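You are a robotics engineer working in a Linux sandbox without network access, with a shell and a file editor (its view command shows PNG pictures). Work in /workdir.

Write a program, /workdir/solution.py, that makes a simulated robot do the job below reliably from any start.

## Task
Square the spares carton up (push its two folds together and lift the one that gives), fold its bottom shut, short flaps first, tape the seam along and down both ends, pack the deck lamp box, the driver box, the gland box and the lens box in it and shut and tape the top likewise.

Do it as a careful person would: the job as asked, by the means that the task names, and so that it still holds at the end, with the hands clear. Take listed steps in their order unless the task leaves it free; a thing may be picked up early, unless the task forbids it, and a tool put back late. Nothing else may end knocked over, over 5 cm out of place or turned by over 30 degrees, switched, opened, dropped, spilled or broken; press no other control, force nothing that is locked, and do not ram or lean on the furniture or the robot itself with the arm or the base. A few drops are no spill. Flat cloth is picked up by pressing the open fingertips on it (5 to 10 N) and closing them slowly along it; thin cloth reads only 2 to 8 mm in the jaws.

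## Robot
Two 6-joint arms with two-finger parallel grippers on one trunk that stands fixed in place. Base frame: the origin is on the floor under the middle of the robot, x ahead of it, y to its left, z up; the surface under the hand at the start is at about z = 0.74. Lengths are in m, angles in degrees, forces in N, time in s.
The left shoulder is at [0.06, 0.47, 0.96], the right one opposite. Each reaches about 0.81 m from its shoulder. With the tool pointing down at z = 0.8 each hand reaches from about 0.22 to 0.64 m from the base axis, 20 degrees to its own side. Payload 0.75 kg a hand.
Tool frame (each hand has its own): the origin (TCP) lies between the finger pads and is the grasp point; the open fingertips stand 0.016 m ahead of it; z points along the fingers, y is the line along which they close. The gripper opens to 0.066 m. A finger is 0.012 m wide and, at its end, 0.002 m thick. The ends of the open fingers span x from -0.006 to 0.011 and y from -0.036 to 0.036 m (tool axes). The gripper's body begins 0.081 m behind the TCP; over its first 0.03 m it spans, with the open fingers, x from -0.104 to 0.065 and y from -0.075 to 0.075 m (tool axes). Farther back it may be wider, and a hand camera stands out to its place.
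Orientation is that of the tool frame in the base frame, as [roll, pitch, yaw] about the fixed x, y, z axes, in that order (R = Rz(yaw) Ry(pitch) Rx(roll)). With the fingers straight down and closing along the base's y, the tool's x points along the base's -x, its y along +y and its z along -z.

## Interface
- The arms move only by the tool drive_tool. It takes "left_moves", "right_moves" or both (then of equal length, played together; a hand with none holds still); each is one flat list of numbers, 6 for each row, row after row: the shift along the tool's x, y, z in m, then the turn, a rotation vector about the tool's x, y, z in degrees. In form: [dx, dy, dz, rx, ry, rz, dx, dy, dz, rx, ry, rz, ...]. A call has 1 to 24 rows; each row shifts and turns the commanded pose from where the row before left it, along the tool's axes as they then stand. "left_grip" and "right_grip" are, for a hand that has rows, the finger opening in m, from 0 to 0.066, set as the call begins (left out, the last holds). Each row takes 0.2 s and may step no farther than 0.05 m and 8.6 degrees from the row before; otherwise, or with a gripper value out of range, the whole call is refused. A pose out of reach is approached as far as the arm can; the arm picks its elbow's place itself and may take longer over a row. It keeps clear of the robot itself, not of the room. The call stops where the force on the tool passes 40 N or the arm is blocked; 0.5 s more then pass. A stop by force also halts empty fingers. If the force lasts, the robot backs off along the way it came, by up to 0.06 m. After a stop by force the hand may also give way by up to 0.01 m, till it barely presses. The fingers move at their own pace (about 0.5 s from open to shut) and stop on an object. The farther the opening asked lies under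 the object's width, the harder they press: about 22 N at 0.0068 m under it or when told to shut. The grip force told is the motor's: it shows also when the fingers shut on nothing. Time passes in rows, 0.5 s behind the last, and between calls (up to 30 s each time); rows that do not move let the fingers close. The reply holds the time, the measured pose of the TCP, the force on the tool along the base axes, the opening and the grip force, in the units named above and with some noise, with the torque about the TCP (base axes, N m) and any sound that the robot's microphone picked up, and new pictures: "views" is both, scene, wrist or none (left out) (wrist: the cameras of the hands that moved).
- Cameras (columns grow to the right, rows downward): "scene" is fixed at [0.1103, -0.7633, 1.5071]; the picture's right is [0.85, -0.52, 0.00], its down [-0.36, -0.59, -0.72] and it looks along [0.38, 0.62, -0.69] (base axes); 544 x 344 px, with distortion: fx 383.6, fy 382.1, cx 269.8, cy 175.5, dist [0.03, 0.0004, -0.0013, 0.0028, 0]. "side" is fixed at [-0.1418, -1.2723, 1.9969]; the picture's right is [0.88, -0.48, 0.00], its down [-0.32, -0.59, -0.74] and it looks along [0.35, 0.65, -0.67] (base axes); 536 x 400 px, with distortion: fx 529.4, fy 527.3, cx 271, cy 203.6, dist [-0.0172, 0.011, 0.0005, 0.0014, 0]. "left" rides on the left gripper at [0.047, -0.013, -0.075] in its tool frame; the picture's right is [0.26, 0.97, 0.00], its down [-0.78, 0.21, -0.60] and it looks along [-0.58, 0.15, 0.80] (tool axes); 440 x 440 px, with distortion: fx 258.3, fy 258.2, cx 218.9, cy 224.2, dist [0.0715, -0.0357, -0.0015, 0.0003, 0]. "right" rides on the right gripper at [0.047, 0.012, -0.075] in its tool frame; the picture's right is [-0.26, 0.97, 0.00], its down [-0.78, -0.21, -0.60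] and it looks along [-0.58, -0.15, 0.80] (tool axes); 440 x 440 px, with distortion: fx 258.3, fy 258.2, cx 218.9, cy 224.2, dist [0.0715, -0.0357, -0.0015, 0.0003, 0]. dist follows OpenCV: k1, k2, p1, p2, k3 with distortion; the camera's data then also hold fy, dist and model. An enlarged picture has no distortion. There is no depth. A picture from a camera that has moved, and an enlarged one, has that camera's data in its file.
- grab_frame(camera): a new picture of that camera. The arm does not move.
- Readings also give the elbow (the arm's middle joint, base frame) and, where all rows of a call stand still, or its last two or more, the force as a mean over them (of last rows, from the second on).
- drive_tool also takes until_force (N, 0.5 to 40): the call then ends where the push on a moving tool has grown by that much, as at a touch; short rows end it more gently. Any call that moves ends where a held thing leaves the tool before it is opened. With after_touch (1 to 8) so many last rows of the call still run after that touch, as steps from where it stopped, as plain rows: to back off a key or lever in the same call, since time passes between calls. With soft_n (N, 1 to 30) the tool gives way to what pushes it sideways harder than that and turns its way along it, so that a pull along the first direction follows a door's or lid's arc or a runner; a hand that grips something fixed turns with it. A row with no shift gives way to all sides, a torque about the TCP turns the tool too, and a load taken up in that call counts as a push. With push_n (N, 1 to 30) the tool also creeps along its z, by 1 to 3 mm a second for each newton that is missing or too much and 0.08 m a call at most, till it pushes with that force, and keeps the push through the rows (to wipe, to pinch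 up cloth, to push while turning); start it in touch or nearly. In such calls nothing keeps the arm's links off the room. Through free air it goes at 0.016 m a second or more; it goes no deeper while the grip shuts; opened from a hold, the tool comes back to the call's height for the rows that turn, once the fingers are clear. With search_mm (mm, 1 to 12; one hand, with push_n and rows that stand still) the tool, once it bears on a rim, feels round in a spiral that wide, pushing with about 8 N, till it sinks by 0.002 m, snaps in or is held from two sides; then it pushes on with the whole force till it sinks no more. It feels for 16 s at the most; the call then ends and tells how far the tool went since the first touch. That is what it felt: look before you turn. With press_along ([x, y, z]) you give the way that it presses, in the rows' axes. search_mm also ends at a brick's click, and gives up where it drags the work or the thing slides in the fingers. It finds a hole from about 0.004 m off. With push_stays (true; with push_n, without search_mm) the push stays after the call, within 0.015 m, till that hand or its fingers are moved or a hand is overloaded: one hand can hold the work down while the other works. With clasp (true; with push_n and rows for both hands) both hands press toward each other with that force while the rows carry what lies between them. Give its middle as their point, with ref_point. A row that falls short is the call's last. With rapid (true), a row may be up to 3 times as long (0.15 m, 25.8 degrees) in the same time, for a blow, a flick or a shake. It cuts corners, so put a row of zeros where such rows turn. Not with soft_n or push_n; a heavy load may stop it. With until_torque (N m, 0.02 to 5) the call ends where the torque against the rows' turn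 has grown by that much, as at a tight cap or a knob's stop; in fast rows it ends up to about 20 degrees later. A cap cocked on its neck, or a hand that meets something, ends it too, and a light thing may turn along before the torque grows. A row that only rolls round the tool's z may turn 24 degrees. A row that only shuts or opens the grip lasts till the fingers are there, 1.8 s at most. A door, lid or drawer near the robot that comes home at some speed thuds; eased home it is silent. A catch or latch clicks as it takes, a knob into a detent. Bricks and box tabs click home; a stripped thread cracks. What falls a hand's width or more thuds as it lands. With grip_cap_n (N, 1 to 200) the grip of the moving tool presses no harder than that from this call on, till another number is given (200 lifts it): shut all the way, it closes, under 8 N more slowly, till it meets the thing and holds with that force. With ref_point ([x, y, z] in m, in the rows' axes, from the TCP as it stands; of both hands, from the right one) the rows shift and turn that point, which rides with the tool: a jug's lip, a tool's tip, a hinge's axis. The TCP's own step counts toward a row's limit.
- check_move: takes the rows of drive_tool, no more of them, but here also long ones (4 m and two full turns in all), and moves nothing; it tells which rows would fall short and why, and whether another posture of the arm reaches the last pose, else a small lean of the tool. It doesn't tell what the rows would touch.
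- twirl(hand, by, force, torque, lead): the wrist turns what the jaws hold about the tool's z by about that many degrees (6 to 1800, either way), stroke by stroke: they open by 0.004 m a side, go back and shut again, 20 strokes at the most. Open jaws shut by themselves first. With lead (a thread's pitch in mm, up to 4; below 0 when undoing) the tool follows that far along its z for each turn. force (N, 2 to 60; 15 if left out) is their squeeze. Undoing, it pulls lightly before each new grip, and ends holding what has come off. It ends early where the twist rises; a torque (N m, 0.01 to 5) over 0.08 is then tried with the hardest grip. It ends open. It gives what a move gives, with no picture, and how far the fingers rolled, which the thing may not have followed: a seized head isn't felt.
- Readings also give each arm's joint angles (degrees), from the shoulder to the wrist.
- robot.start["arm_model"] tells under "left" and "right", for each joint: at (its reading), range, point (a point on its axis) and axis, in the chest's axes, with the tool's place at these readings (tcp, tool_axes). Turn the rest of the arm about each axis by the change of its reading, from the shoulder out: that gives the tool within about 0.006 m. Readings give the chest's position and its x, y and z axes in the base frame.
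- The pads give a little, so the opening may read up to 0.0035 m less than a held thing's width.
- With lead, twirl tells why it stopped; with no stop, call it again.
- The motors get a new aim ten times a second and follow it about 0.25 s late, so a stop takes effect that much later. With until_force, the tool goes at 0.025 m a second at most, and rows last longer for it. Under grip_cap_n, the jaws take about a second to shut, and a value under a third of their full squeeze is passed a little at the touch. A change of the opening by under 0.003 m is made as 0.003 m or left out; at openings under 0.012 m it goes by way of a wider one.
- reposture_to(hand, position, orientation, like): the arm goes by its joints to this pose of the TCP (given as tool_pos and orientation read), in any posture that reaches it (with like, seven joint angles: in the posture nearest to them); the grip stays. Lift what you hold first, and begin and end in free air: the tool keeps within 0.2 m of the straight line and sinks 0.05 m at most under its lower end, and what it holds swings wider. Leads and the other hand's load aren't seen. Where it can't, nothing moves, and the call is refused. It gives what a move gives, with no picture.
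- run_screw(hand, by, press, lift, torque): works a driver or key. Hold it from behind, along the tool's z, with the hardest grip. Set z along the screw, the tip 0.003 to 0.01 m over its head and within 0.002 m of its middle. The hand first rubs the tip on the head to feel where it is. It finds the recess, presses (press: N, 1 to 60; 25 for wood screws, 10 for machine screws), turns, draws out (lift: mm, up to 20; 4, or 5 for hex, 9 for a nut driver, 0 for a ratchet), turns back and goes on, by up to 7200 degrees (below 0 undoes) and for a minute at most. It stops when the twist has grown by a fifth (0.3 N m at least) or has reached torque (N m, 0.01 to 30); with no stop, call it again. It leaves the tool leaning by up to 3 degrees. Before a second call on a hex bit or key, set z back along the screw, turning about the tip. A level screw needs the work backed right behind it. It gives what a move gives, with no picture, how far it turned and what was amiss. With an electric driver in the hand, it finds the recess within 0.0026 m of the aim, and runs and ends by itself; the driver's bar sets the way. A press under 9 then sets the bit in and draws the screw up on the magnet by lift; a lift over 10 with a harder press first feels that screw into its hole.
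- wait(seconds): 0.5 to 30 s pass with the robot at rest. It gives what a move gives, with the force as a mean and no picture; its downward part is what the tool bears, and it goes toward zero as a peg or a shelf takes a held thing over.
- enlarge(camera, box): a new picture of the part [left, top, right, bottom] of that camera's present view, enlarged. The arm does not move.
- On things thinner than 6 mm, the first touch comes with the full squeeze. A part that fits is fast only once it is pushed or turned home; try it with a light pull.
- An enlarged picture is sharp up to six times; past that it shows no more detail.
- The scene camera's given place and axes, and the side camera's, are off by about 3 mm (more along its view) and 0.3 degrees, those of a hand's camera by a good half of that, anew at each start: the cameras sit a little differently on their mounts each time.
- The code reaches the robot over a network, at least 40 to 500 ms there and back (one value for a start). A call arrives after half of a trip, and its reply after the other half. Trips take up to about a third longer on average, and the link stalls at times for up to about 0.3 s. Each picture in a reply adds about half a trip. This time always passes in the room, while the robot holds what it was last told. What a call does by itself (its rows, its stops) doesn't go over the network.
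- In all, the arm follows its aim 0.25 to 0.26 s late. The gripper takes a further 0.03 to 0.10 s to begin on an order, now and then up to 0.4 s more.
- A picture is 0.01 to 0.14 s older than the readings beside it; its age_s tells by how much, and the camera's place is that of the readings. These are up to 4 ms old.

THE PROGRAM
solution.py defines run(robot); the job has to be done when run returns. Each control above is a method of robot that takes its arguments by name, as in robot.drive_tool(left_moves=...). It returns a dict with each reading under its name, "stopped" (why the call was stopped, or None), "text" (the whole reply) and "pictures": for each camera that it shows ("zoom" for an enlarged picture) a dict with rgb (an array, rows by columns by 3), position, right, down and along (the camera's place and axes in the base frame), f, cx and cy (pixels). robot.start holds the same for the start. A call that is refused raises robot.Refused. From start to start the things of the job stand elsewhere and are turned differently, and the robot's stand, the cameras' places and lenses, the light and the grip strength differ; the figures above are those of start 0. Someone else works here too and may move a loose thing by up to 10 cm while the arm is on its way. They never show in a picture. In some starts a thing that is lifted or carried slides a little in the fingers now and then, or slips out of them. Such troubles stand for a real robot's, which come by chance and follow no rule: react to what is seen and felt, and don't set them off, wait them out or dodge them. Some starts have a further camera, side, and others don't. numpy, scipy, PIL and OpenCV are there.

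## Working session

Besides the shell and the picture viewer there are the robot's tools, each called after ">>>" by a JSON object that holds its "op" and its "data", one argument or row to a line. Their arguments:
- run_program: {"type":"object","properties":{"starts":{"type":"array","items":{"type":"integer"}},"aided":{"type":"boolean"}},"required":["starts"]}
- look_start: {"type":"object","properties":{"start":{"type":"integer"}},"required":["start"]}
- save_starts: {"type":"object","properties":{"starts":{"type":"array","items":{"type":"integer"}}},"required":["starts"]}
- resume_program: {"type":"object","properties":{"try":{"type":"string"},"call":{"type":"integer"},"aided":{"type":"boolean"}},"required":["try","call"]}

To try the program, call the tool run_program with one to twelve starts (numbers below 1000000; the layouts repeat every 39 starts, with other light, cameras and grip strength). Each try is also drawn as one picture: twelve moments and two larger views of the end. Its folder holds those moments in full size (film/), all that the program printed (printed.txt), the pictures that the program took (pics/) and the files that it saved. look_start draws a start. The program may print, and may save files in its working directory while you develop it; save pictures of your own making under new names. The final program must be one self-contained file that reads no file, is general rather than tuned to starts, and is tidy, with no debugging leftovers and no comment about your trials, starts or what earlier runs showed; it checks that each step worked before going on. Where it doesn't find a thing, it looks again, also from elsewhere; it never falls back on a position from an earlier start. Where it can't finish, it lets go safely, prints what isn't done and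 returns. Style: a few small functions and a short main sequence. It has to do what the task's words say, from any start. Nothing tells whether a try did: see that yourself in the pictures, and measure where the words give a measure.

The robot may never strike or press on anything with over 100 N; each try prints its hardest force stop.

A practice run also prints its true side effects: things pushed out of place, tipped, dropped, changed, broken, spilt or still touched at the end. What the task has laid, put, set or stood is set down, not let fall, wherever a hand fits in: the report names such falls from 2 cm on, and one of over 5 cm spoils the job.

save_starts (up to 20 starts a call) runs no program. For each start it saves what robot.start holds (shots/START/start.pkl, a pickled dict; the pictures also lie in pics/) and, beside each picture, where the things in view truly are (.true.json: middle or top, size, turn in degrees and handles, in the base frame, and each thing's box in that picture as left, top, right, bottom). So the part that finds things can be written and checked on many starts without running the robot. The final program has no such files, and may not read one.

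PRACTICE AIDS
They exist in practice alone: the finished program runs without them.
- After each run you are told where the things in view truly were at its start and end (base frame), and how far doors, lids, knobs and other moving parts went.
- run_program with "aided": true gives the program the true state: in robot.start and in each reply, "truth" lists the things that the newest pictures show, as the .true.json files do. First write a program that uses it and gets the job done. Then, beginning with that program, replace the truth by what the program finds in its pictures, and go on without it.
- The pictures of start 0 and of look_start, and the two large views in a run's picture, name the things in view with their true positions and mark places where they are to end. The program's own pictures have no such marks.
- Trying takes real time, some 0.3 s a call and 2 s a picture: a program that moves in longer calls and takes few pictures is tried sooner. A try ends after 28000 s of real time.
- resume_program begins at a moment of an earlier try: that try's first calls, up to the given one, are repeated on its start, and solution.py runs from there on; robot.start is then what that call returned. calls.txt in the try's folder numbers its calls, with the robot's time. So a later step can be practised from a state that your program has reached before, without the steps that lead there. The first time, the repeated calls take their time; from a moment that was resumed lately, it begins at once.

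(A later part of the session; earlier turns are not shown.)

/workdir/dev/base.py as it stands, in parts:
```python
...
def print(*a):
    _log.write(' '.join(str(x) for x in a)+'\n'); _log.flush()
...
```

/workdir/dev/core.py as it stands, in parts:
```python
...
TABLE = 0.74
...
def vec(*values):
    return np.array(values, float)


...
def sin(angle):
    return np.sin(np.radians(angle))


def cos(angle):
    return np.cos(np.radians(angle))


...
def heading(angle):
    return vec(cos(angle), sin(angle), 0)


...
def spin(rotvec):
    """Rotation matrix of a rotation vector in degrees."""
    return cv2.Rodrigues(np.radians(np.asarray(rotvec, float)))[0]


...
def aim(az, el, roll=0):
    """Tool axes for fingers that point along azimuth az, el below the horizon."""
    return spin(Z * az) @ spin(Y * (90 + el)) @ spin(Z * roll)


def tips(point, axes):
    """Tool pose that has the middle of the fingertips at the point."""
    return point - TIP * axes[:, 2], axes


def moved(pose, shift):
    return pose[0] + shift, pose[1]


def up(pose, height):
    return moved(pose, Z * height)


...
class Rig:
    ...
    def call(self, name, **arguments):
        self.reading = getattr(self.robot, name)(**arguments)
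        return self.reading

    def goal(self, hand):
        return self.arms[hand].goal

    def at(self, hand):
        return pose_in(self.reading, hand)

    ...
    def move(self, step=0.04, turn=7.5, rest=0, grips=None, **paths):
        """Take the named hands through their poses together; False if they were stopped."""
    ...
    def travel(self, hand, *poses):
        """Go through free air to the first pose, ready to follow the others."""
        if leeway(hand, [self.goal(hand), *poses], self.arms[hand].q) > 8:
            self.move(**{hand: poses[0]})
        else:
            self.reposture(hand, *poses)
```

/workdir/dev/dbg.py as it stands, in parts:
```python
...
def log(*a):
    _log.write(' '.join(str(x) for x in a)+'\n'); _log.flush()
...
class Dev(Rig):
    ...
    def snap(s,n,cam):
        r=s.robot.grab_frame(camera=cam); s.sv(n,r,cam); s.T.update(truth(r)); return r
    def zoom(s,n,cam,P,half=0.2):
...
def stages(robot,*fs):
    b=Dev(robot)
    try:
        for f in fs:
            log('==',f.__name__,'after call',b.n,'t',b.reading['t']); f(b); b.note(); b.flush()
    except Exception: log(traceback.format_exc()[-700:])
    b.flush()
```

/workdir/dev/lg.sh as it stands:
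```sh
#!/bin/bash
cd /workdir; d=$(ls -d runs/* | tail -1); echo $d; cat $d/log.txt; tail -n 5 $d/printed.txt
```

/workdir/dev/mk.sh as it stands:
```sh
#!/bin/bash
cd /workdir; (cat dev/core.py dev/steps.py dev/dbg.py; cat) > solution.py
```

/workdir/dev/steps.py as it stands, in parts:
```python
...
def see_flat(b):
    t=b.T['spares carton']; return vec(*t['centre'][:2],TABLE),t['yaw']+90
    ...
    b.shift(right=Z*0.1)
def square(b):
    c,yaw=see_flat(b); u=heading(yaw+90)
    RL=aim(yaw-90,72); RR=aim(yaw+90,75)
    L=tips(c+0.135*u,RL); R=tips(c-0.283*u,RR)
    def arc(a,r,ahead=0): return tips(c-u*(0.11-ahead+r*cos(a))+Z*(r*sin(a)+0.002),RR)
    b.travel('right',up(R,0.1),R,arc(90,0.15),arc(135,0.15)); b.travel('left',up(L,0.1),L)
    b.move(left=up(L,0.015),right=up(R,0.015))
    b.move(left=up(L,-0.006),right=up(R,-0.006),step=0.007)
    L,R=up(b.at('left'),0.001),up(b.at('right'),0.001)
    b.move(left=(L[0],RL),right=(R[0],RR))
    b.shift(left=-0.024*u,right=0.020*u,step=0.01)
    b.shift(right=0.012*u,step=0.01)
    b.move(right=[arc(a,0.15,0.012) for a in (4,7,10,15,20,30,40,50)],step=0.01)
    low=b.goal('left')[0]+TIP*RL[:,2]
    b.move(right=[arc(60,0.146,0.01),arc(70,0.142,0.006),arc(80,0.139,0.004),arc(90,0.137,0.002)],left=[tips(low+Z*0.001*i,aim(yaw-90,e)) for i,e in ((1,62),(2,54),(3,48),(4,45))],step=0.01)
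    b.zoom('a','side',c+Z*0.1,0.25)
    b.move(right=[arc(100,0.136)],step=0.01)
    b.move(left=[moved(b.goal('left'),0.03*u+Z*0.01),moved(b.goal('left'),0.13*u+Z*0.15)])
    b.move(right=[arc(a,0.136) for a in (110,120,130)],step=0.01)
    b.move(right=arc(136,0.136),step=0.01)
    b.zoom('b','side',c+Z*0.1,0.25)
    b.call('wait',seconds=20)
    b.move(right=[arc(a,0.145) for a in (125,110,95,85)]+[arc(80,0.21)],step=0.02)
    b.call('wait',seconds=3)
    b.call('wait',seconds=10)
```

>>> {"op": "resume_program", "data": {
  "try": "025_start10",
  "call": 28,
  "aided": true
}}

```text
start 10: the program ran to its end; ended at 110 s after 20 calls; force stops 0; side effects: none; picture: runs/026_start10/film.png
truly, at the start (base frame, m): spares carton middle [0.38, -0.175, 0.742], turned -90.0 degrees; deck lamp box middle [0.283, 0.039, 0.761], turned -50.0 degrees; spares carton inside top [0.335, -0.175, 0.818], turned -90.0 degrees; driver box middle [0.468, 0.174, 0.755], turned -34.0 degrees; gland box middle [0.332, 0.234, 0.756], turned 122.0 degrees; lens box middle [0.59, 0.064, 0.753], turned 79.0 degrees; spares carton left bottom flap middle [0.295, -0.14, 0.748], turned to 0.0 degrees (shut 90.0, open 0.0); spares carton left wall middle [0.38, -0.14, 0.748], turned to 2.0 degrees (shut 90.0, open 0.0); spares carton front bottom flap middle [0.291, -0.175, 0.742], turned to 0.0 degrees (shut 90.0, open 0.0); spares carton left top flap middle [0.465, -0.14, 0.748], turned to 0.0 degrees (shut 90.0, open 0.0); spares carton back bottom flap middle [0.291, -0.325, 0.751], turned to 0.0 degrees (shut 90.0, open 0.0); spares carton front top flap middle [0.469, -0.175, 0.742], turned to 0.0 degrees (shut 90.0, open 0.0); spares carton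 back wall middle [0.38, -0.325, 0.751], turned to 178.0 degrees (shut 90.0, open 0.0); spares carton right bottom flap middle [0.295, -0.36, 0.744], turned to -0.0 degrees (shut 90.0, open 0.0); spares carton right wall middle [0.38, -0.36, 0.744], turned to 2.0 degrees (shut 90.0, open 0.0); spares carton back top flap middle [0.469, -0.325, 0.751], turned to 0.0 degrees (shut 90.0, open 0.0)
truly, at the end (base frame, m): spares carton middle [0.371, 0.141, 0.742], turned -90.0 degrees; deck lamp box middle [0.47, 0.281, 0.761], turned -91.0 degrees; spares carton inside top [0.326, 0.141, 0.818], turned -90.0 degrees; driver box middle [0.381, 0.291, 0.755], turned -90.0 degrees; gland box middle [0.29, 0.285, 0.756], turned 0.0 degrees; lens box middle [0.59, 0.064, 0.753], turned 79.0 degrees; spares carton left wall middle [0.371, 0.202, 0.8], turned to 47.7 degrees (shut 90.0, open 0.0); spares carton left bottom flap middle [0.286, 0.202, 0.8], turned to 0.0 degrees (shut 90.0, open 0.0); spares carton left top flap middle [0.456, 0.202, 0.8], turned to 0.0 degrees (shut 90.0, open 0.0); spares carton back wall middle [0.371, 0.04, 0.857], turned to 132.3 degrees (shut 90.0, open 0.0); spares carton front bottom flap middle [0.282, 0.141, 0.743], turned to 1.2 degrees (shut 90.0, open 0.0); spares carton back bottom flap middle [0.282, 0.04, 0.857], turned to 0.0 degrees (shut 90.0, open 0.0); spares carton front top flap middle [0.46, 0.141, 0.742], turned to 0.1 degrees (shut 90.0, open 0.0); spares carton back top flap middle [0.46, 0.04, 0.857], turned to 0.0 degrees (shut 90.0, open 0.0); spares carton right wall middle [0.371, -0.021, 0.798], turned to 47.7 degrees (shut 90.0, open 0.0); spares carton right top flap middle [0.456, -0.021, 0.798], turned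 to -0.0 degrees (shut 90.0, open 0.0)
truly, parts that move: spares carton left bottom flap turns from 90 (shut) to 0 (open) degrees: 0 at the start, 0 to 0 on the way, 0 at the end; spares carton left wall turns from 90 (shut) to 0 (open) degrees: 2 at the start, 2 to 98.2 on the way, 47.7 at the end; spares carton front bottom flap turns from 90 (shut) to 0 (open) degrees: 0 at the start, 0 to 1.2 on the way, 1.2 at the end; spares carton left top flap turns from 90 (shut) to 0 (open) degrees: 0 at the start, 0 to 0 on the way, 0 at the end; spares carton back bottom flap turns from 90 (shut) to 0 (open) degrees: 0 at the start, 0 to 0 on the way, 0 at the end; spares carton front top flap turns from 90 (shut) to 0 (open) degrees: 0 at the start, 0 to 0.1 on the way, 0.1 at the end; spares carton back wall turns from 90 (shut) to 0 (open) degrees: 178 at the start, 81.8 to 178 on the way, 132.3 at the end; spares carton right bottom flap turns from 90 (shut) to 0 (open) degrees: -0 at the start, -0 to -0 on the way, -0 at the end
```

```bash
/workdir/dev/lg.sh
```

```text
runs/026_start10
resumed 0.0005 ../025_start10/hist.pkl call 28
== square after call 28 t 49.5
#29 R[379,-323,856] e[1,1,0] F[5,1,-3]  |  c[0.373,-0.037,0.742] y-89 t0
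#30 L[369,104,856] e[-1,1,1] F[-3,3,0]  |  c[0.373,-0.037,0.742] y-89 t0
#31 L[369,103,774] e[-1,0,3] F[1,0,1] R[379,-325,773] e[1,-1,2] F[2,0,2]  |  c[0.373,-0.037,0.742] y-89 t0
#32 L[368,104,759] e[-2,1,10] F[-10,17,23] R[379,-326,756] e[1,-2,7] F[-14,-9,24] w64  |  c[0.373,-0.037,0.742] y-89 t0
#33 L[366,105,759] e[-3,1,-1] F[4,-4,-3] R[377,-326,757] e[-1,0,0] F[0,0,-3]  |  c[0.373,-0.037,0.742] y-89 t0
#34 L[369,82,761] e[0,2,1] F[-4,6,4] R[380,-308,758] e[2,-2,1] F[-5,-2,2]  |  c[0.374,-0.039,0.742] y-90 t0
#35 R[382,-303,758] e[4,-10,1] F[-5,-14,7]  |  c[0.374,-0.036,0.742] y-90 t0
#36 R[379,-240,874] e[3,-4,2] F[0,-4,-2]  | rw 55 c[0.374,-0.036,0.742] y-91 t0
#37 L[373,89,762] e[4,3,2] F[1,2,3] R[380,-150,902] e[5,-1,7] F[-3,-5,6]  | rw 92 c[0.372,-0.036,0.745] y-90 t2
#38 R[383,-142,901] e[8,-15,9] F[-10,-25,17]  | rw 94 c[0.374,-0.035,0.745] y-90 t2
#39 L[366,215,910] e[-1,0,-1] F[4,-3,-2]  | rw 98 c[0.372,-0.034,0.743] y-89 t1
#40 R[374,-65,863] e[1,-1,1] F[-3,-5,1]  | rw 60 c[0.37,0.124,0.742] y-90 t0
#41 R[374,-54,854] e[1,-1,2] F[-4,-6,2]  | rw 58 c[0.371,0.139,0.742] y-90 t0
#42 wait | rw 58 c[0.371,0.141,0.742] y-90 t0
#43 R[377,-187,965] e[1,1,0] F[0,0,-4]  | rw 48 c[0.371,0.141,0.742] y-90 t0
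#44 wait | rw 48 c[0.371,0.141,0.742] y-90 t0
#45 wait | rw 48 c[0.371,0.141,0.742] y-90 t0
```

```bash
cd /workdir; cat dev/grid.py; python3 dev/grid.py 2 1.2 runs/026_start10/a.png runs/026_start10/b.png
```

```text
import sys,cv2,numpy as np
cols=int(sys.argv[1]); sc=float(sys.argv[2]); fs=sys.argv[3:]
ims=[]
for f in fs:
    im=cv2.imread(f)
    im=cv2.resize(im,None,fx=sc,fy=sc,interpolation=cv2.INTER_CUBIC if sc>1 else cv2.INTER_AREA)
    cv2.putText(im,f.split('/')[-1][:-4],(3,14),0,0.5,(0,255,255),1)
    ims.append(im)
H=max(i.shape[0] for i in ims);W=max(i.shape[1] for i in ims)
ims=[cv2.copyMakeBorder(i,0,H-i.shape[0],0,W-i.shape[1],0) for i in ims]
while len(ims)%cols: ims.append(ims[0]*0)
cv2.imwrite('/workdir/pics/t.png',np.vstack([np.hstack(ims[i:i+cols]) for i in range(0,len(ims),cols)]))
```

View /workdir/pics/t.png

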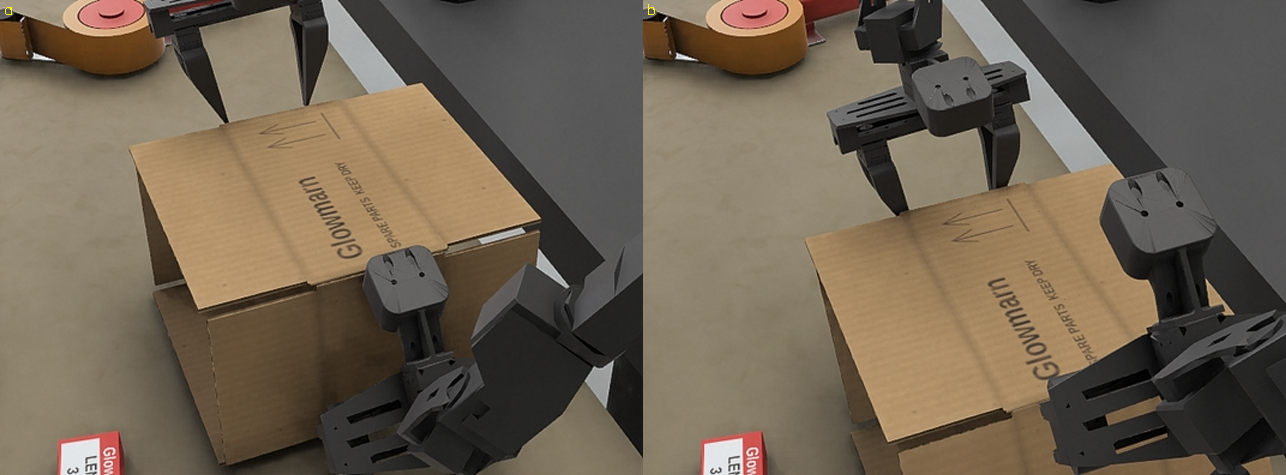

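```bash
cd /workdir; cat > /tmp/t.py <<'E'
def test(b):
    c=vec(0.373,-0.037,TABLE); yaw=1; u=heading(yaw+90); RR=aim(yaw+90,75)
    def arc(a,r,ahead=0): return tips(c-u*(0.11-ahead+r*cos(a))+Z*(r*sin(a)+0.002),RR)
    for k in range(3):
        b.call('wait',seconds=30)
        b.move(right=[arc(a,0.137) for a in (80,70,60,50,40)],step=0.02)
        b.call('wait',seconds=1)
        b.move(right=[arc(a,0.137) for a in (50,60,70,80,91)],step=0.02)
def run(robot): stages(robot,test)
E
dev/mk.sh < /tmp/t.py
```

```text
(no output)
```

>>> {"op": "resume_program", "data": {
  "try": "026_start10",
  "call": 37,
  "aided": true
}}

```text
start 10: the program ran to its end; ended at 177 s after 12 calls; force stops 0; side effects: wj carton right is still touched; wj carton left is still touched; picture: runs/027_start10/film.png
truly, at the start (base frame, m): spares carton middle [0.38, -0.175, 0.742], turned -90.0 degrees; deck lamp box middle [0.283, 0.039, 0.761], turned -50.0 degrees; spares carton inside top [0.335, -0.175, 0.818], turned -90.0 degrees; driver box middle [0.468, 0.174, 0.755], turned -34.0 degrees; gland box middle [0.332, 0.234, 0.756], turned 122.0 degrees; lens box middle [0.59, 0.064, 0.753], turned 79.0 degrees; spares carton left bottom flap middle [0.295, -0.14, 0.748], turned to 0.0 degrees (shut 90.0, open 0.0); spares carton left wall middle [0.38, -0.14, 0.748], turned to 2.0 degrees (shut 90.0, open 0.0); spares carton front bottom flap middle [0.291, -0.175, 0.742], turned to 0.0 degrees (shut 90.0, open 0.0); spares carton left top flap middle [0.465, -0.14, 0.748], turned to 0.0 degrees (shut 90.0, open 0.0); spares carton back bottom flap middle [0.291, -0.325, 0.751], turned to 0.0 degrees (shut 90.0, open 0.0); spares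 carton front top flap middle [0.469, -0.175, 0.742], turned to 0.0 degrees (shut 90.0, open 0.0); spares carton back wall middle [0.38, -0.325, 0.751], turned to 178.0 degrees (shut 90.0, open 0.0); spares carton right bottom flap middle [0.295, -0.36, 0.744], turned to -0.0 degrees (shut 90.0, open 0.0); spares carton right wall middle [0.38, -0.36, 0.744], turned to 2.0 degrees (shut 90.0, open 0.0); spares carton back top flap middle [0.469, -0.325, 0.751], turned to 0.0 degrees (shut 90.0, open 0.0)
truly, at the end (base frame, m): spares carton middle [0.37, -0.035, 0.745], turned -89.0 degrees; deck lamp box middle [0.47, 0.281, 0.761], turned -91.0 degrees; spares carton inside top [0.325, -0.038, 0.822], turned -89.0 degrees; driver box middle [0.38, 0.28, 0.755], turned -91.0 degrees; gland box middle [0.29, 0.274, 0.756], turned -1.0 degrees; lens box middle [0.59, 0.064, 0.753], turned 79.0 degrees; spares carton left wall middle [0.368, 0.077, 0.826], turned to 91.8 degrees (shut 90.0, open 0.0); spares carton right wall middle [0.371, -0.147, 0.819], turned to 91.8 degrees (shut 90.0, open 0.0); spares carton left bottom flap middle [0.283, 0.076, 0.825], turned to 0.0 degrees (shut 90.0, open 0.0); spares carton left top flap middle [0.453, 0.078, 0.826], turned to 0.0 degrees (shut 90.0, open 0.0); spares carton right top flap middle [0.456, -0.145, 0.819], turned to -0.0 degrees (shut 90.0, open 0.0); spares carton back wall middle [0.369, -0.035, 0.899], turned to 88.2 degrees (shut 90.0, open 0.0); spares carton right bottom flap middle [0.286, -0.148, 0.818], turned to -0.0 degrees (shut 90.0, open 0.0); spares carton back top flap middle [0.457, -0.034, 0.9], turned to 0.0 degrees (shut 90.0, open 0.0); spares carton front bottom flap middle [0.281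, -0.036, 0.745], turned to 0.4 degrees (shut 90.0, open 0.0); spares carton front top flap middle [0.458, -0.034, 0.746], turned to 0.1 degrees (shut 90.0, open 0.0)
truly, parts that move: spares carton left bottom flap turns from 90 (shut) to 0 (open) degrees: 0 at the start, 0 to 0 on the way, 0 at the end; spares carton left wall turns from 90 (shut) to 0 (open) degrees: 2 at the start, 2 to 93 on the way, 91.8 at the end; spares carton front bottom flap turns from 90 (shut) to 0 (open) degrees: 0 at the start, 0 to 0.4 on the way, 0.4 at the end; spares carton left top flap turns from 90 (shut) to 0 (open) degrees: 0 at the start, 0 to 0 on the way, 0 at the end; spares carton back bottom flap turns from 90 (shut) to 0 (open) degrees: 0 at the start, 0 to 0 on the way, 0 at the end; spares carton front top flap turns from 90 (shut) to 0 (open) degrees: 0 at the start, 0 to 0.1 on the way, 0.1 at the end; spares carton back wall turns from 90 (shut) to 0 (open) degrees: 178 at the start, 87 to 178 on the way, 88.2 at the end; spares carton right bottom flap turns from 90 (shut) to 0 (open) degrees: -0 at the start, -0 to -0 on the way, -0 at the end
```

```bash
/workdir/dev/lg.sh
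```

```text
runs/027_start10
resumed 0.0005 ../026_start10/hist.pkl call 37
== test after call 37 t 65.4
#38 wait | rw 93 c[0.371,-0.036,0.745] y-90 t2
#39 R[381,-263,850] e[4,-7,4] F[0,-10,12]  | rw 43 c[0.371,-0.034,0.744] y-89 t1
#40 wait | rw 43 c[0.371,-0.034,0.744] y-89 t1
#41 R[379,-150,901] e[4,-1,7] F[-3,-5,5]  | rw 92 c[0.371,-0.035,0.746] y-90 t2
#42 wait | rw 93 c[0.37,-0.035,0.746] y-90 t2
#43 R[381,-264,849] e[4,-7,3] F[-1,-9,12]  | rw 43 c[0.37,-0.034,0.744] y-89 t1
#44 wait | rw 42 c[0.37,-0.034,0.744] y-89 t1
#45 R[379,-150,901] e[4,-1,7] F[-2,-4,7]  | rw 92 c[0.37,-0.035,0.745] y-89 t2
#46 wait | rw 93 c[0.369,-0.035,0.745] y-89 t2
#47 R[381,-263,849] e[4,-7,4] F[-2,-11,12]  | rw 43 c[0.37,-0.034,0.744] y-89 t1
#48 wait | rw 42 c[0.37,-0.034,0.744] y-89 t1
#49 R[378,-150,901] e[3,-2,7] F[-2,-5,6]  | rw 92 c[0.37,-0.035,0.745] y-89 t2
```

```bash
cd /workdir; cat > /tmp/t.py <<'E'
def test(b):
    c=vec(0.373,-0.037,TABLE); yaw=1; u=heading(yaw+90); RR=aim(yaw+90,75)
    def arc(a,r,ahead=0): return tips(c-u*(0.11-ahead+r*cos(a))+Z*(r*sin(a)+0.002),RR)
    b.call('wait',seconds=30)
    b.move(right=[arc(88,0.147),arc(80,0.16),arc(70,0.19),arc(60,0.22)],step=0.02)
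    b.call('wait',seconds=1)
    b.call('wait',seconds=10)
    b.call('wait',seconds=20)
def run(robot): stages(robot,test)
E
dev/mk.sh < /tmp/t.py
```

```text
(no output)
```

>>> {"op": "resume_program", "data": {
  "try": "027_start10",
  "call": 38,
  "aided": true
}}

```text
start 10: the program ran to its end; ended at 162 s after 5 calls; force stops 0; side effects: none; picture: runs/028_start10/film.png
truly, at the start (base frame, m): spares carton middle [0.38, -0.175, 0.742], turned -90.0 degrees; deck lamp box middle [0.283, 0.039, 0.761], turned -50.0 degrees; spares carton inside top [0.335, -0.175, 0.818], turned -90.0 degrees; driver box middle [0.468, 0.174, 0.755], turned -34.0 degrees; gland box middle [0.332, 0.234, 0.756], turned 122.0 degrees; lens box middle [0.59, 0.064, 0.753], turned 79.0 degrees; spares carton left bottom flap middle [0.295, -0.14, 0.748], turned to 0.0 degrees (shut 90.0, open 0.0); spares carton left wall middle [0.38, -0.14, 0.748], turned to 2.0 degrees (shut 90.0, open 0.0); spares carton front bottom flap middle [0.291, -0.175, 0.742], turned to 0.0 degrees (shut 90.0, open 0.0); spares carton left top flap middle [0.465, -0.14, 0.748], turned to 0.0 degrees (shut 90.0, open 0.0); spares carton back bottom flap middle [0.291, -0.325, 0.751], turned to 0.0 degrees (shut 90.0, open 0.0); spares carton front top flap middle [0.469, -0.175, 0.742], turned to 0.0 degrees (shut 90.0, open 0.0); spares carton back wall middle [0.38, -0.325, 0.751], turned to 178.0 degrees (shut 90.0, open 0.0); spares carton right bottom flap middle [0.295, -0.36, 0.744], turned to -0.0 degrees (shut 90.0, open 0.0); spares carton right wall middle [0.38, -0.36, 0.744], turned to 2.0 degrees (shut 90.0, open 0.0); spares carton back top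 flap middle [0.469, -0.325, 0.751], turned to 0.0 degrees (shut 90.0, open 0.0)
truly, at the end (base frame, m): spares carton middle [0.378, -0.039, 0.742], turned -87.0 degrees; deck lamp box middle [0.47, 0.281, 0.761], turned -91.0 degrees; driver box middle [0.38, 0.28, 0.755], turned -91.0 degrees; gland box middle [0.29, 0.274, 0.756], turned -1.0 degrees; lens box middle [0.59, 0.064, 0.753], turned 79.0 degrees; spares carton left wall middle [0.375, 0.018, 0.797], turned to 43.8 degrees (shut 90.0, open 0.0); spares carton left bottom flap middle [0.29, 0.014, 0.797], turned to 0.0 degrees (shut 90.0, open 0.0); spares carton left top flap middle [0.46, 0.023, 0.797], turned to 0.0 degrees (shut 90.0, open 0.0); spares carton front bottom flap middle [0.289, -0.043, 0.742], turned to 0.4 degrees (shut 90.0, open 0.0); spares carton back wall middle [0.383, -0.147, 0.849], turned to 136.2 degrees (shut 90.0, open 0.0); spares carton front top flap middle [0.467, -0.034, 0.742], turned to 0.1 degrees (shut 90.0, open 0.0); spares carton right wall middle [0.386, -0.204, 0.794], turned to 43.8 degrees (shut 90.0, open 0.0); spares carton back bottom flap middle [0.295, -0.151, 0.849], turned to 0.0 degrees (shut 90.0, open 0.0); spares carton right bottom flap middle [0.302, -0.208, 0.794], turned to -0.0 degrees (shut 90.0, open 0.0); spares carton back top flap middle [0.472, -0.142, 0.849], turned to 0.0 degrees (shut 90.0, open 0.0); spares carton right top flap middle [0.471, -0.2, 0.794], turned to -0.0 degrees (shut 90.0, open 0.0)
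truly, parts that move: spares carton left bottom flap turns from 90 (shut) to 0 (open) degrees: 0 at the start, 0 to 0 on the way, 0 at the end; spares carton left wall turns from 90 (shut) to 0 (open) degrees: 2 at the start, 2 to 93 on the way, 43.8 at the end; spares carton front bottom flap turns from 90 (shut) to 0 (open) degrees: 0 at the start, 0 to 0.4 on the way, 0.4 at the end; spares carton left top flap turns from 90 (shut) to 0 (open) degrees: 0 at the start, 0 to 0 on the way, 0 at the end; spares carton back bottom flap turns from 90 (shut) to 0 (open) degrees: 0 at the start, 0 to 0 on the way, 0 at the end; spares carton front top flap turns from 90 (shut) to 0 (open) degrees: 0 at the start, 0 to 0.1 on the way, 0.1 at the end; spares carton back wall turns from 90 (shut) to 0 (open) degrees: 178 at the start, 87 to 178 on the way, 136.2 at the end; spares carton right bottom flap turns from 90 (shut) to 0 (open) degrees: -0 at the start, -0 to -0 on the way, -0 at the end
```

```bash
/workdir/dev/lg.sh
```

```text
runs/028_start10
resumed 0.0002 ../027_start10/hist.pkl call 38
== test after call 38 t 96.0
#39 wait | rw 93 c[0.371,-0.036,0.745] y-90 t2
#40 R[378,-260,948] e[1,2,0] F[5,3,-1]  | rw 44 c[0.378,-0.039,0.742] y-87 t0
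#41 wait | rw 44 c[0.378,-0.039,0.742] y-87 t0
#42 wait | rw 44 c[0.378,-0.039,0.742] y-87 t0
#43 wait | rw 44 c[0.378,-0.039,0.742] y-87 t0
```

```bash
cd /workdir; python3 - <<'E'
s=open('dev/steps.py').read()
i=s.index("def square(b):")
s=s[:i]+'''def square(b):
    c,yaw=see_flat(b); u=heading(yaw+90)
    def hook(point,el): return tips(point+0.033*(u*sin(el)+Z*cos(el)),aim(yaw+90,el,90))
    def arc(a,el,ahead=0,down=0): return hook(c-u*(0.112-ahead+0.15*cos(a))+Z*(0.15*sin(a)+0.002-down),el)
    def stop(el,back=0,high=0): return tips(c+(0.111+back)*u+Z*high,aim(yaw-90,el))
    L=stop(72,0.024); R=arc(0,65,-0.021,0.002)
    b.travel('right',up(R,0.1),R,arc(90,80),arc(135,80)); b.travel('left',up(L,0.1),L)
    b.move(left=up(L,0.015),right=up(R,0.015))
    b.move(left=up(L,-0.003),right=up(R,-0.003),step=0.007)
    l=b.at('left')[0][2]-L[0][2]+0.001; r=b.at('right')[0][2]-R[0][2]+0.001
    b.move(left=up(L,l),right=up(R,r))
    b.move(left=stop(72,0,l),right=up(arc(0,65,0,0.002),r),step=0.01)
    b.move(right=up(arc(0,65,0.012,0.002),r),step=0.01)
    b.move(right=[up(arc(a,65,0.012,0.002),r) for a in (4,7,10,15,20,30,40,50)],step=0.01)
    b.move(right=[up(arc(*k),r) for k in ((60,70,0.008,0.002),(70,75,0.006,0.005),(80,80,0.004,0.01),(88,80,0.002,0.017))],left=[stop(e,0,l+0.001*i) for i,e in ((1,62),(2,54),(3,48),(4,45))],step=0.01)
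    b.zoom('a','side',c+Z*0.1,0.25)
    b.move(left=[moved(b.goal('left'),0.03*u+Z*0.01),moved(b.goal('left'),0.13*u+Z*0.15)])
    b.move(right=[up(arc(a,80,0.002,0.017),r) for a in (100,110)],step=0.01)
    b.move(right=[up(arc(a,80,0.002,0.017),r) for a in (120,130)],step=0.01)
    b.move(right=[up(arc(a,80,0.002,0.015),r) for a in (135,)],step=0.01)
    b.call('wait',seconds=3)
    b.move(right=[up(arc(a,80,0,0.008),r) for a in (125,115,105,95)]+[arc(85,80,0,-0.01),arc(80,80,0,-0.05)],step=0.01)
    b.call('wait',seconds=3)
'''
open('dev/steps.py','w').write(s)
E
echo "def run(robot): stages(robot,square)" | dev/mk.sh
```

```text
(no output)
```

>>> {"op": "resume_program", "data": {
  "try": "025_start10",
  "call": 28,
  "aided": true
}}

```text
start 10: the program ran to its end; ended at 85 s after 18 calls; force stops 0; side effects: wj carton right is still touched; picture: runs/029_start10/film.png
truly, at the start (base frame, m): spares carton middle [0.38, -0.175, 0.742], turned -90.0 degrees; deck lamp box middle [0.283, 0.039, 0.761], turned -50.0 degrees; spares carton inside top [0.335, -0.175, 0.818], turned -90.0 degrees; driver box middle [0.468, 0.174, 0.755], turned -34.0 degrees; gland box middle [0.332, 0.234, 0.756], turned 122.0 degrees; lens box middle [0.59, 0.064, 0.753], turned 79.0 degrees; spares carton left bottom flap middle [0.295, -0.14, 0.748], turned to 0.0 degrees (shut 90.0, open 0.0); spares carton left wall middle [0.38, -0.14, 0.748], turned to 2.0 degrees (shut 90.0, open 0.0); spares carton front bottom flap middle [0.291, -0.175, 0.742], turned to 0.0 degrees (shut 90.0, open 0.0); spares carton left top flap middle [0.465, -0.14, 0.748], turned to 0.0 degrees (shut 90.0, open 0.0); spares carton back bottom flap middle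 [0.291, -0.325, 0.751], turned to 0.0 degrees (shut 90.0, open 0.0); spares carton front top flap middle [0.469, -0.175, 0.742], turned to 0.0 degrees (shut 90.0, open 0.0); spares carton back wall middle [0.38, -0.325, 0.751], turned to 178.0 degrees (shut 90.0, open 0.0); spares carton right bottom flap middle [0.295, -0.36, 0.744], turned to -0.0 degrees (shut 90.0, open 0.0); spares carton right wall middle [0.38, -0.36, 0.744], turned to 2.0 degrees (shut 90.0, open 0.0); spares carton back top flap middle [0.469, -0.325, 0.751], turned to 0.0 degrees (shut 90.0, open 0.0)
truly, at the end (base frame, m): spares carton middle [0.359, 0.024, 0.805], turned -86.0 degrees; deck lamp box middle [0.47, 0.281, 0.761], turned -91.0 degrees; spares carton inside top [0.311, 0.065, 0.868], turned -86.0 degrees; driver box middle [0.38, 0.28, 0.755], turned -91.0 degrees; gland box middle [0.29, 0.274, 0.756], turned -1.0 degrees; lens box middle [0.59, 0.064, 0.753], turned 79.0 degrees; spares carton right wall middle [0.37, -0.125, 0.914], turned to 2.0 degrees (shut 90.0, open 0.0); spares carton back wall middle [0.368, -0.092, 0.899], turned to 178.0 degrees (shut 90.0, open 0.0); spares carton right top flap middle [0.455, -0.118, 0.914], turned to -0.0 degrees (shut 90.0, open 0.0); spares carton right bottom flap middle [0.285, -0.131, 0.914], turned to -0.0 degrees (shut 90.0, open 0.0); spares carton back top flap middle [0.456, -0.086, 0.899], turned to 0.0 degrees (shut 90.0, open 0.0); spares carton back bottom flap middle [0.279, -0.099, 0.899], turned to 0.0 degrees (shut 90.0, open 0.0); spares carton left wall middle [0.356, 0.056, 0.79], turned to 2.0 degrees (shut 90.0, open 0.0); spares carton left top flap middle [0.441, 0.063, 0.791], turned to -1.1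 degrees (shut 90.0, open 0.0); spares carton left bottom flap middle [0.272, 0.05, 0.79], turned to 0.0 degrees (shut 90.0, open 0.0); spares carton front top flap middle [0.447, 0.031, 0.806], turned to 1.3 degrees (shut 90.0, open 0.0)
truly, parts that move: spares carton left bottom flap turns from 90 (shut) to 0 (open) degrees: 0 at the start, 0 to 0 on the way, 0 at the end; spares carton left wall turns from 90 (shut) to 0 (open) degrees: 2 at the start, 2 to 2 on the way, 2 at the end; spares carton front bottom flap turns from 90 (shut) to 0 (open) degrees: 0 at the start, 0 to 0.1 on the way, 0.1 at the end; spares carton left top flap turns from 90 (shut) to 0 (open) degrees: 0 at the start, -1.1 to 0 on the way, -1.1 at the end; spares carton back bottom flap turns from 90 (shut) to 0 (open) degrees: 0 at the start, 0 to 0 on the way, 0 at the end; spares carton front top flap turns from 90 (shut) to 0 (open) degrees: 0 at the start, 0 to 1.3 on the way, 1.3 at the end; spares carton back wall turns from 90 (shut) to 0 (open) degrees: 178 at the start, 178 to 178 on the way, 178 at the end; spares carton right bottom flap turns from 90 (shut) to 0 (open) degrees: -0 at the start, -0 to -0 on the way, -0 at the end
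```

```bash
/workdir/dev/lg.sh
```

```text
runs/029_start10
resumed 0.0000 ../026_start10/hist.pkl call 28
== square after call 28 t 49.5
#29 R[379,-295,869] e[1,1,0] F[5,1,-2]  |  c[0.373,-0.037,0.742] y-89 t0
#30 L[369,104,857] e[-1,1,1] F[-3,3,0]  |  c[0.373,-0.037,0.742] y-89 t0
#31 L[369,103,773] e[-2,0,2] F[0,-1,2] R[379,-298,784] e[1,-1,1] F[1,0,2]  |  c[0.373,-0.037,0.742] y-89 t0
#32 L[368,103,760] e[-2,0,7] F[-7,12,16] R[376,-298,765] e[-2,-2,0] F[-3,-2,3]  |  c[0.373,-0.037,0.742] y-89 t0
#33 L[368,104,759] e[-3,2,-1] F[2,-1,-3] R[376,-299,765] e[-1,-2,-1] F[-1,0,-3]  |  c[0.373,-0.037,0.742] y-89 t0
#34 L[371,82,761] e[0,3,1] F[-5,8,4] R[377,-278,766] e[0,-2,0] F[-3,-5,2]  |  c[0.373,-0.038,0.742] y-89 t0
#35 R[379,-274,764] e[2,-10,-2] F[-4,-13,6]  |  c[0.375,-0.036,0.742] y-89 t0
#36 R[376,-212,881] e[0,-2,0] F[0,-2,-3]  |  c[0.375,-0.03,0.788] y-89 t25
#37 L[379,94,762] e[9,9,1] F[-2,14,11] R[391,-137,921] e[17,-14,27] F[-8,-30,24]  |  c[0.381,-0.003,0.812] y-87 t40
#38 L[368,215,909] e[0,0,-1] F[5,-3,-2]  |  c[0.375,0.018,0.811] y-88 t39
#39 R[381,-61,912] e[8,5,27] F[-4,-10,13]  |  c[0.373,0.076,0.81] y-87 t38
#40 R[383,-12,904] e[10,9,45] F[-4,-12,20]  |  c[0.376,0.128,0.807] y-88 t36
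#41 R[383,-1,902] e[11,11,50] F[-6,-15,21]  |  c[0.377,0.14,0.806] y-88 t36
#42 wait |  c[0.377,0.142,0.806] y-88 t36
#43 R[374,-146,960] e[0,-1,-1] F[-1,0,-4]  |  c[0.359,0.024,0.805] y-86 t35
#44 wait |  c[0.359,0.024,0.805] y-86 t35
```

```bash
cd /workdir; python3 - <<'E'
s=open('dev/steps.py').read()
i=s.index("def square(b):")
s=s[:i]+'''def square(b):
    c,yaw=see_flat(b); u=heading(yaw+90); f=heading(yaw)
    def hook(point,side):
        R=spin(-u*side)@aim(yaw+90,88,45)
        return tips(point+0.033*R[:,1]*np.sign(R[:,1]@u)+0.006*R[:,0],R)
    def arc(a,side,ahead=0,down=0): return hook(c-0.02*f-u*(0.112-ahead+0.15*cos(a))+Z*(0.15*sin(a)+0.002-down),side)
    def stop(el,back=0,high=0): return tips(c+(0.111+back)*u+Z*high,aim(yaw-90,el))
    L=stop(72,0.024); R=arc(0,28,-0.021,0.002); log(R[1])
    b.travel('right',up(R,0.1),R,arc(90,12),arc(135,12)); b.travel('left',up(L,0.1),L)
    b.move(left=up(L,0.015),right=up(R,0.015))
    b.move(left=up(L,-0.003),right=up(R,-0.005),step=0.007)
    l=b.at('left')[0][2]-L[0][2]+0.001; r=b.at('right')[0][2]-R[0][2]+0.001
    b.move(left=up(L,l),right=up(R,r))
    b.move(left=stop(72,0,l),right=up(arc(0,28,0,0.002),r),step=0.01)
    b.move(right=up(arc(0,28,0.018,0.002),r),step=0.01)
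    b.move(right=[up(arc(a,28,k,0.002),r) for a,k in ((4,0.018),(7,0.018),(10,0.017))],step=0.01)
    b.move(right=[up(arc(a,28,k,0.002),r) for a,k in ((15,0.015),(20,0.013),(30,0.01),(40,0.008),(50,0.007))],step=0.01)
    b.move(right=[up(arc(*k),r) for k in ((60,24,0.006,0.002),(70,18,0.005,0.005),(80,12,0.004,0.01),(88,12,0.002,0.016))],left=[stop(e,0,l+0.001*i) for i,e in ((1,62),(2,54),(3,48),(4,45))],step=0.01)
    b.zoom('a','side',c+Z*0.1,0.25)
    b.move(left=[moved(b.goal('left'),0.03*u+Z*0.01),moved(b.goal('left'),0.13*u+Z*0.15)])
    b.move(right=[up(arc(a,12,0.002,0.016),r) for a in (100,110)],step=0.01)
    b.move(right=[up(arc(a,12,0.002,0.016),r) for a in (120,130)],step=0.01)
    b.move(right=[up(arc(a,12,0.002,0.014),r) for a in (135,)],step=0.01)
    b.call('wait',seconds=3)
    b.move(right=[up(arc(a,12,0,0.008),r) for a in (125,115,105,95)]+[arc(85,12,0,-0.01),arc(80,12,0,-0.05)],step=0.01)
    b.call('wait',seconds=3)
'''
s=s.replace("aim(yaw+90,88,45)","aim(yaw+90,88,45)")
open('dev/steps.py','w').write(s)
E
python3 - <<'E'
import sys; sys.path.insert(0,'/workdir/dev')
from core import *
np.set_printoptions(precision=3,suppress=True)
u=Y
for roll in (45,-45):
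    R=spin(-u*28)@aim(90,88,roll); print(roll,R.T, R[:,1]*np.sign(R[:,1]@u))
E
```

```text
45 [[-0.613 -0.707 -0.354]
 [-0.636  0.707 -0.31 ]
 [ 0.469  0.035 -0.882]] [-0.636  0.707 -0.31 ]
-45 [[ 0.636 -0.707  0.31 ]
 [-0.613 -0.707 -0.354]
 [ 0.469  0.035 -0.882]] [0.613 0.707 0.354]
```

```bash
cd /workdir; sed -i 's/aim(yaw+90,88,45)/aim(yaw+90,88,-45)/; s/; log(R\[1\])//' dev/steps.py; echo "def run(robot): stages(robot,square)" | dev/mk.sh
```

```text
(no output)
```

>>> {"op": "resume_program", "data": {
  "try": "025_start10",
  "call": 28,
  "aided": true
}}

```text
start 10: the program ran to its end; ended at 84 s after 19 calls; force stops 0; side effects: none; picture: runs/030_start10/film.png
truly, at the start (base frame, m): spares carton middle [0.38, -0.175, 0.742], turned -90.0 degrees; deck lamp box middle [0.283, 0.039, 0.761], turned -50.0 degrees; spares carton inside top [0.335, -0.175, 0.818], turned -90.0 degrees; driver box middle [0.468, 0.174, 0.755], turned -34.0 degrees; gland box middle [0.332, 0.234, 0.756], turned 122.0 degrees; lens box middle [0.59, 0.064, 0.753], turned 79.0 degrees; spares carton left bottom flap middle [0.295, -0.14, 0.748], turned to 0.0 degrees (shut 90.0, open 0.0); spares carton left wall middle [0.38, -0.14, 0.748], turned to 2.0 degrees (shut 90.0, open 0.0); spares carton front bottom flap middle [0.291, -0.175, 0.742], turned to 0.0 degrees (shut 90.0, open 0.0); spares carton left top flap middle [0.465, -0.14, 0.748], turned to 0.0 degrees (shut 90.0, open 0.0); spares carton back bottom flap middle [0.291, -0.325, 0.751], turned to 0.0 degrees (shut 90.0, open 0.0); spares carton front top flap middle [0.469, -0.175, 0.742], turned to 0.0 degrees (shut 90.0, open 0.0); spares carton back wall middle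 [0.38, -0.325, 0.751], turned to 178.0 degrees (shut 90.0, open 0.0); spares carton right bottom flap middle [0.295, -0.36, 0.744], turned to -0.0 degrees (shut 90.0, open 0.0); spares carton right wall middle [0.38, -0.36, 0.744], turned to 2.0 degrees (shut 90.0, open 0.0); spares carton back top flap middle [0.469, -0.325, 0.751], turned to 0.0 degrees (shut 90.0, open 0.0)
truly, at the end (base frame, m): spares carton middle [0.372, -0.042, 0.742], turned -88.0 degrees; deck lamp box middle [0.47, 0.281, 0.761], turned -91.0 degrees; spares carton inside top [0.328, -0.043, 0.818], turned -88.0 degrees; driver box middle [0.38, 0.28, 0.755], turned -91.0 degrees; gland box middle [0.29, 0.274, 0.756], turned -1.0 degrees; lens box middle [0.59, 0.064, 0.753], turned 79.0 degrees; spares carton back wall middle [0.376, -0.192, 0.751], turned to 178.0 degrees (shut 90.0, open 0.0); spares carton right wall middle [0.377, -0.227, 0.744], turned to 2.0 degrees (shut 90.0, open 0.0); spares carton back top flap middle [0.465, -0.189, 0.751], turned to 0.0 degrees (shut 90.0, open 0.0); spares carton back bottom flap middle [0.288, -0.194, 0.751], turned to 0.0 degrees (shut 90.0, open 0.0); spares carton right top flap middle [0.462, -0.224, 0.744], turned to -0.0 degrees (shut 90.0, open 0.0); spares carton right bottom flap middle [0.293, -0.229, 0.744], turned to -0.0 degrees (shut 90.0, open 0.0); spares carton left wall middle [0.371, -0.007, 0.748], turned to 2.0 degrees (shut 90.0, open 0.0); spares carton front top flap middle [0.461, -0.039, 0.742], turned to 0.1 degrees (shut 90.0, open 0.0); spares carton front bottom flap middle [0.283, -0.044, 0.742], turned to 0.1 degrees (shut 90.0, open 0.0); spares carton left top flap middle [0.456, -0.004, 0.748], turned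 to 0.0 degrees (shut 90.0, open 0.0)
truly, parts that move: spares carton left bottom flap turns from 90 (shut) to 0 (open) degrees: 0 at the start, 0 to 0 on the way, 0 at the end; spares carton left wall turns from 90 (shut) to 0 (open) degrees: 2 at the start, 2 to 2 on the way, 2 at the end; spares carton front bottom flap turns from 90 (shut) to 0 (open) degrees: 0 at the start, 0 to 0.1 on the way, 0.1 at the end; spares carton left top flap turns from 90 (shut) to 0 (open) degrees: 0 at the start, 0 to 0 on the way, 0 at the end; spares carton back bottom flap turns from 90 (shut) to 0 (open) degrees: 0 at the start, 0 to 0 on the way, 0 at the end; spares carton front top flap turns from 90 (shut) to 0 (open) degrees: 0 at the start, 0 to 0.1 on the way, 0.1 at the end; spares carton back wall turns from 90 (shut) to 0 (open) degrees: 178 at the start, 178 to 178 on the way, 178 at the end; spares carton right bottom flap turns from 90 (shut) to 0 (open) degrees: -0 at the start, -0 to -0 on the way, -0 at the end
```

```bash
/workdir/dev/lg.sh
```

```text
runs/030_start10
resumed 0.0000 ../029_start10/hist.pkl call 28
== square after call 28 t 49.5
#29 jump(6) R[375,-300,868] e[1,1,0] F[4,3,-2]  |  c[0.373,-0.037,0.742] y-89 t0
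#30 L[370,104,858] e[-1,1,2] F[-3,3,0]  |  c[0.373,-0.037,0.742] y-89 t0
#31 L[369,102,771] e[-1,-1,0] F[0,0,2] R[375,-302,785] e[0,-1,3] F[1,0,2]  |  c[0.373,-0.037,0.742] y-89 t0
#32 L[369,103,759] e[-2,0,7] F[-10,13,16] R[374,-303,764] e[0,-2,2] F[-10,-5,13]  |  c[0.373,-0.037,0.742] y-89 t0
#33 L[368,104,759] e[-2,1,-1] F[2,0,-2] R[374,-302,765] e[0,-1,0] F[1,0,-3]  |  c[0.373,-0.037,0.742] y-89 t0
#34 L[370,80,762] e[0,1,2] F[-4,5,3] R[373,-281,765] e[0,-1,0] F[-2,-2,2]  |  c[0.372,-0.04,0.742] y-89 t0
#35 R[373,-265,765] e[-1,-2,0] F[-3,-4,4]  |  c[0.372,-0.04,0.742] y-89 t0
#36 R[372,-262,790] e[-1,0,-1] F[1,-2,-2]  |  c[0.372,-0.041,0.742] y-89 t0
#37 R[373,-221,880] e[0,-1,0] F[1,-1,-4]  |  c[0.372,-0.041,0.742] y-88 t0
#38 L[372,85,762] e[1,0,2] F[0,0,1] R[378,-135,896] e[0,-1,0] F[-4,-5,0]  |  c[0.372,-0.042,0.742] y-88 t0
#39 L[368,216,909] e[0,0,-1] F[3,-2,-3]  |  c[0.372,-0.042,0.742] y-88 t0
#40 R[377,-78,887] e[0,-1,0] F[-4,-6,-1]  |  c[0.372,-0.042,0.742] y-88 t0
#41 R[376,-34,861] e[0,-2,0] F[-3,-6,-1]  |  c[0.372,-0.042,0.742] y-88 t0
#42 R[376,-24,854] e[0,-2,0] F[-5,-7,0]  |  c[0.372,-0.042,0.742] y-88 t0
#43 wait |  c[0.372,-0.042,0.742] y-88 t0
#44 R[378,-157,962] e[0,0,0] F[-1,0,-3]  |  c[0.372,-0.042,0.742] y-88 t0
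#45 wait |  c[0.372,-0.042,0.742] y-88 t0
```

```bash
cd /workdir; cat > /tmp/t.py <<'E'
def test(b):
    b.zoom('a','side',vec(0.35,-0.29,0.76),0.1); b.snap('b','right'); b.snap('c','left'); log(b.reading['text'])
def run(robot): stages(robot,test)
E
dev/mk.sh < /tmp/t.py; cat runs/030_start10/calls.txt | cut -c1-150 | tail -22
```

```text
26 45.8 s drive_tool
27 48.1 s drive_tool
28 49.5 s drive_tool
29 51.2 s reposture_to
30 52.6 s drive_tool
31 53.9 s drive_tool
32 55.0 s drive_tool
33 55.9 s drive_tool
34 57.1 s drive_tool
35 58.1 s drive_tool
36 59.4 s drive_tool
37 62.6 s drive_tool
38 65.4 s drive_tool
39 65.5 s grab_frame
40 65.6 s enlarge
41 67.5 s drive_tool
42 69.5 s drive_tool
43 71.3 s drive_tool
44 72.2 s drive_tool
45 75.8 s wait
46 80.8 s drive_tool
47 84.4 s wait
```

>>> {"op": "resume_program", "data": {
  "try": "030_start10",
  "call": 35
}}

```text
start 10: the program ran to its end; ended at 59 s after 4 calls; force stops 0; side effects: wj carton right is still touched; wj carton left is still touched; wj carton back is still touched; picture: runs/031_start10/film.png
truly, at the start (base frame, m): spares carton middle [0.38, -0.175, 0.742], turned -90.0 degrees; deck lamp box middle [0.283, 0.039, 0.761], turned -50.0 degrees; spares carton inside top [0.335, -0.175, 0.818], turned -90.0 degrees; driver box middle [0.468, 0.174, 0.755], turned -34.0 degrees; gland box middle [0.332, 0.234, 0.756], turned 122.0 degrees; lens box middle [0.59, 0.064, 0.753], turned 79.0 degrees; spares carton left bottom flap middle [0.295, -0.14, 0.748], turned to 0.0 degrees (shut 90.0, open 0.0); spares carton left wall middle [0.38, -0.14, 0.748], turned to 2.0 degrees (shut 90.0, open 0.0); spares carton front bottom flap middle [0.291, -0.175,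 0.742], turned to 0.0 degrees (shut 90.0, open 0.0); spares carton left top flap middle [0.465, -0.14, 0.748], turned to 0.0 degrees (shut 90.0, open 0.0); spares carton back bottom flap middle [0.291, -0.325, 0.751], turned to 0.0 degrees (shut 90.0, open 0.0); spares carton front top flap middle [0.469, -0.175, 0.742], turned to 0.0 degrees (shut 90.0, open 0.0); spares carton back wall middle [0.38, -0.325, 0.751], turned to 178.0 degrees (shut 90.0, open 0.0); spares carton right bottom flap middle [0.295, -0.36, 0.744], turned to -0.0 degrees (shut 90.0, open 0.0); spares carton right wall middle [0.38, -0.36, 0.744], turned to 2.0 degrees (shut 90.0, open 0.0); spares carton back top flap middle [0.469, -0.325, 0.751], turned to 0.0 degrees (shut 90.0, open 0.0)
truly, at the end (base frame, m): spares carton middle [0.372, -0.04, 0.742], turned -89.0 degrees; deck lamp box middle [0.47, 0.281, 0.761], turned -91.0 degrees; spares carton inside top [0.328, -0.042, 0.818], turned -89.0 degrees; driver box middle [0.38, 0.28, 0.755], turned -91.0 degrees; gland box middle [0.29, 0.274, 0.756], turned -1.0 degrees; lens box middle [0.59, 0.064, 0.753], turned 79.0 degrees; spares carton right wall middle [0.377, -0.226, 0.744], turned to 2.0 degrees (shut 90.0, open 0.0); spares carton left wall middle [0.372, -0.005, 0.748], turned to 2.0 degrees (shut 90.0, open 0.0); spares carton back wall middle [0.376, -0.19, 0.751], turned to 178.0 degrees (shut 90.0, open 0.0); spares carton right top flap middle [0.462, -0.223, 0.744], turned to 0.0 degrees (shut 90.0, open 0.0); spares carton right bottom flap middle [0.292, -0.228, 0.744], turned to -0.0 degrees (shut 90.0, open 0.0); spares carton left bottom flap middle [0.287, -0.007, 0.748], turned to 0.0 degrees (shut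 90.0, open 0.0); spares carton left top flap middle [0.456, -0.003, 0.748], turned to 0.0 degrees (shut 90.0, open 0.0); spares carton back top flap middle [0.465, -0.188, 0.751], turned to 0.0 degrees (shut 90.0, open 0.0); spares carton back bottom flap middle [0.287, -0.193, 0.751], turned to 0.0 degrees (shut 90.0, open 0.0); spares carton front bottom flap middle [0.284, -0.043, 0.742], turned to 0.1 degrees (shut 90.0, open 0.0)
truly, parts that move: spares carton left bottom flap turns from 90 (shut) to 0 (open) degrees: 0 at the start, 0 to 0 on the way, 0 at the end; spares carton left wall turns from 90 (shut) to 0 (open) degrees: 2 at the start, 2 to 2 on the way, 2 at the end; spares carton front bottom flap turns from 90 (shut) to 0 (open) degrees: 0 at the start, 0 to 0.1 on the way, 0.1 at the end; spares carton left top flap turns from 90 (shut) to 0 (open) degrees: 0 at the start, 0 to 0 on the way, 0 at the end; spares carton back bottom flap turns from 90 (shut) to 0 (open) degrees: 0 at the start, 0 to 0 on the way, 0 at the end; spares carton front top flap turns from 90 (shut) to 0 (open) degrees: 0 at the start, 0 to 0.1 on the way, 0.1 at the end; spares carton back wall turns from 90 (shut) to 0 (open) degrees: 178 at the start, 178 to 178 on the way, 178 at the end; spares carton right bottom flap turns from 90 (shut) to 0 (open) degrees: -0 at the start, -0 to -0 on the way, -0 at the end
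```

```bash
cd /workdir; dev/lg.sh; d=$(ls -d runs/* | tail -1); python3 dev/grid.py 3 1 $d/a.png $d/b.png $d/c.png
```

```text
runs/031_start10
resumed 0.0006 ../030_start10/hist.pkl call 35
== test after call 35 t 58.1
t: 58.1
left_tool_pos: [0.3708, 0.0799, 0.7615]
left_orientation: [-179.9, 18.0, 90.9]
left_ft_force: [-3.6, 3.4, 0.6]
left_ft_torque: [-0.07, -0.11, 0.02]
left_width: 0.066
left_gripper_force: 0.1
left_joint angles: [46.7, 38.6, 0.0, 94.8, 21.2, 35.2, -58.7]
left_elbow: [0.2199, 0.3002, 1.1571]
right_tool_pos: [0.3729, -0.265, 0.765]
right_orientation: [-158.4, -18.2, -47.1]
right_ft_force: [-3.1, -4.9, 4.2]
right_ft_torque: [-0.09, 0.11, 0.04]
right_width: 0.066
right_gripper_force: 0.0
right_joint angles: [42.0, 22.6, 0.0, 132.8, -84.1, 16.7, -13.9]
right_elbow: [0.186, -0.3562, 1.214]
right joints allow a turn about the tool's z of: [190.0, -160.0]
chest position: [0.0, 0.0001, 0.9601]
chest axes: [[1.0, 0.0, 0.0], [0.0, 1.0, 0.0], [0.0, 0.0, 1.0]]
```

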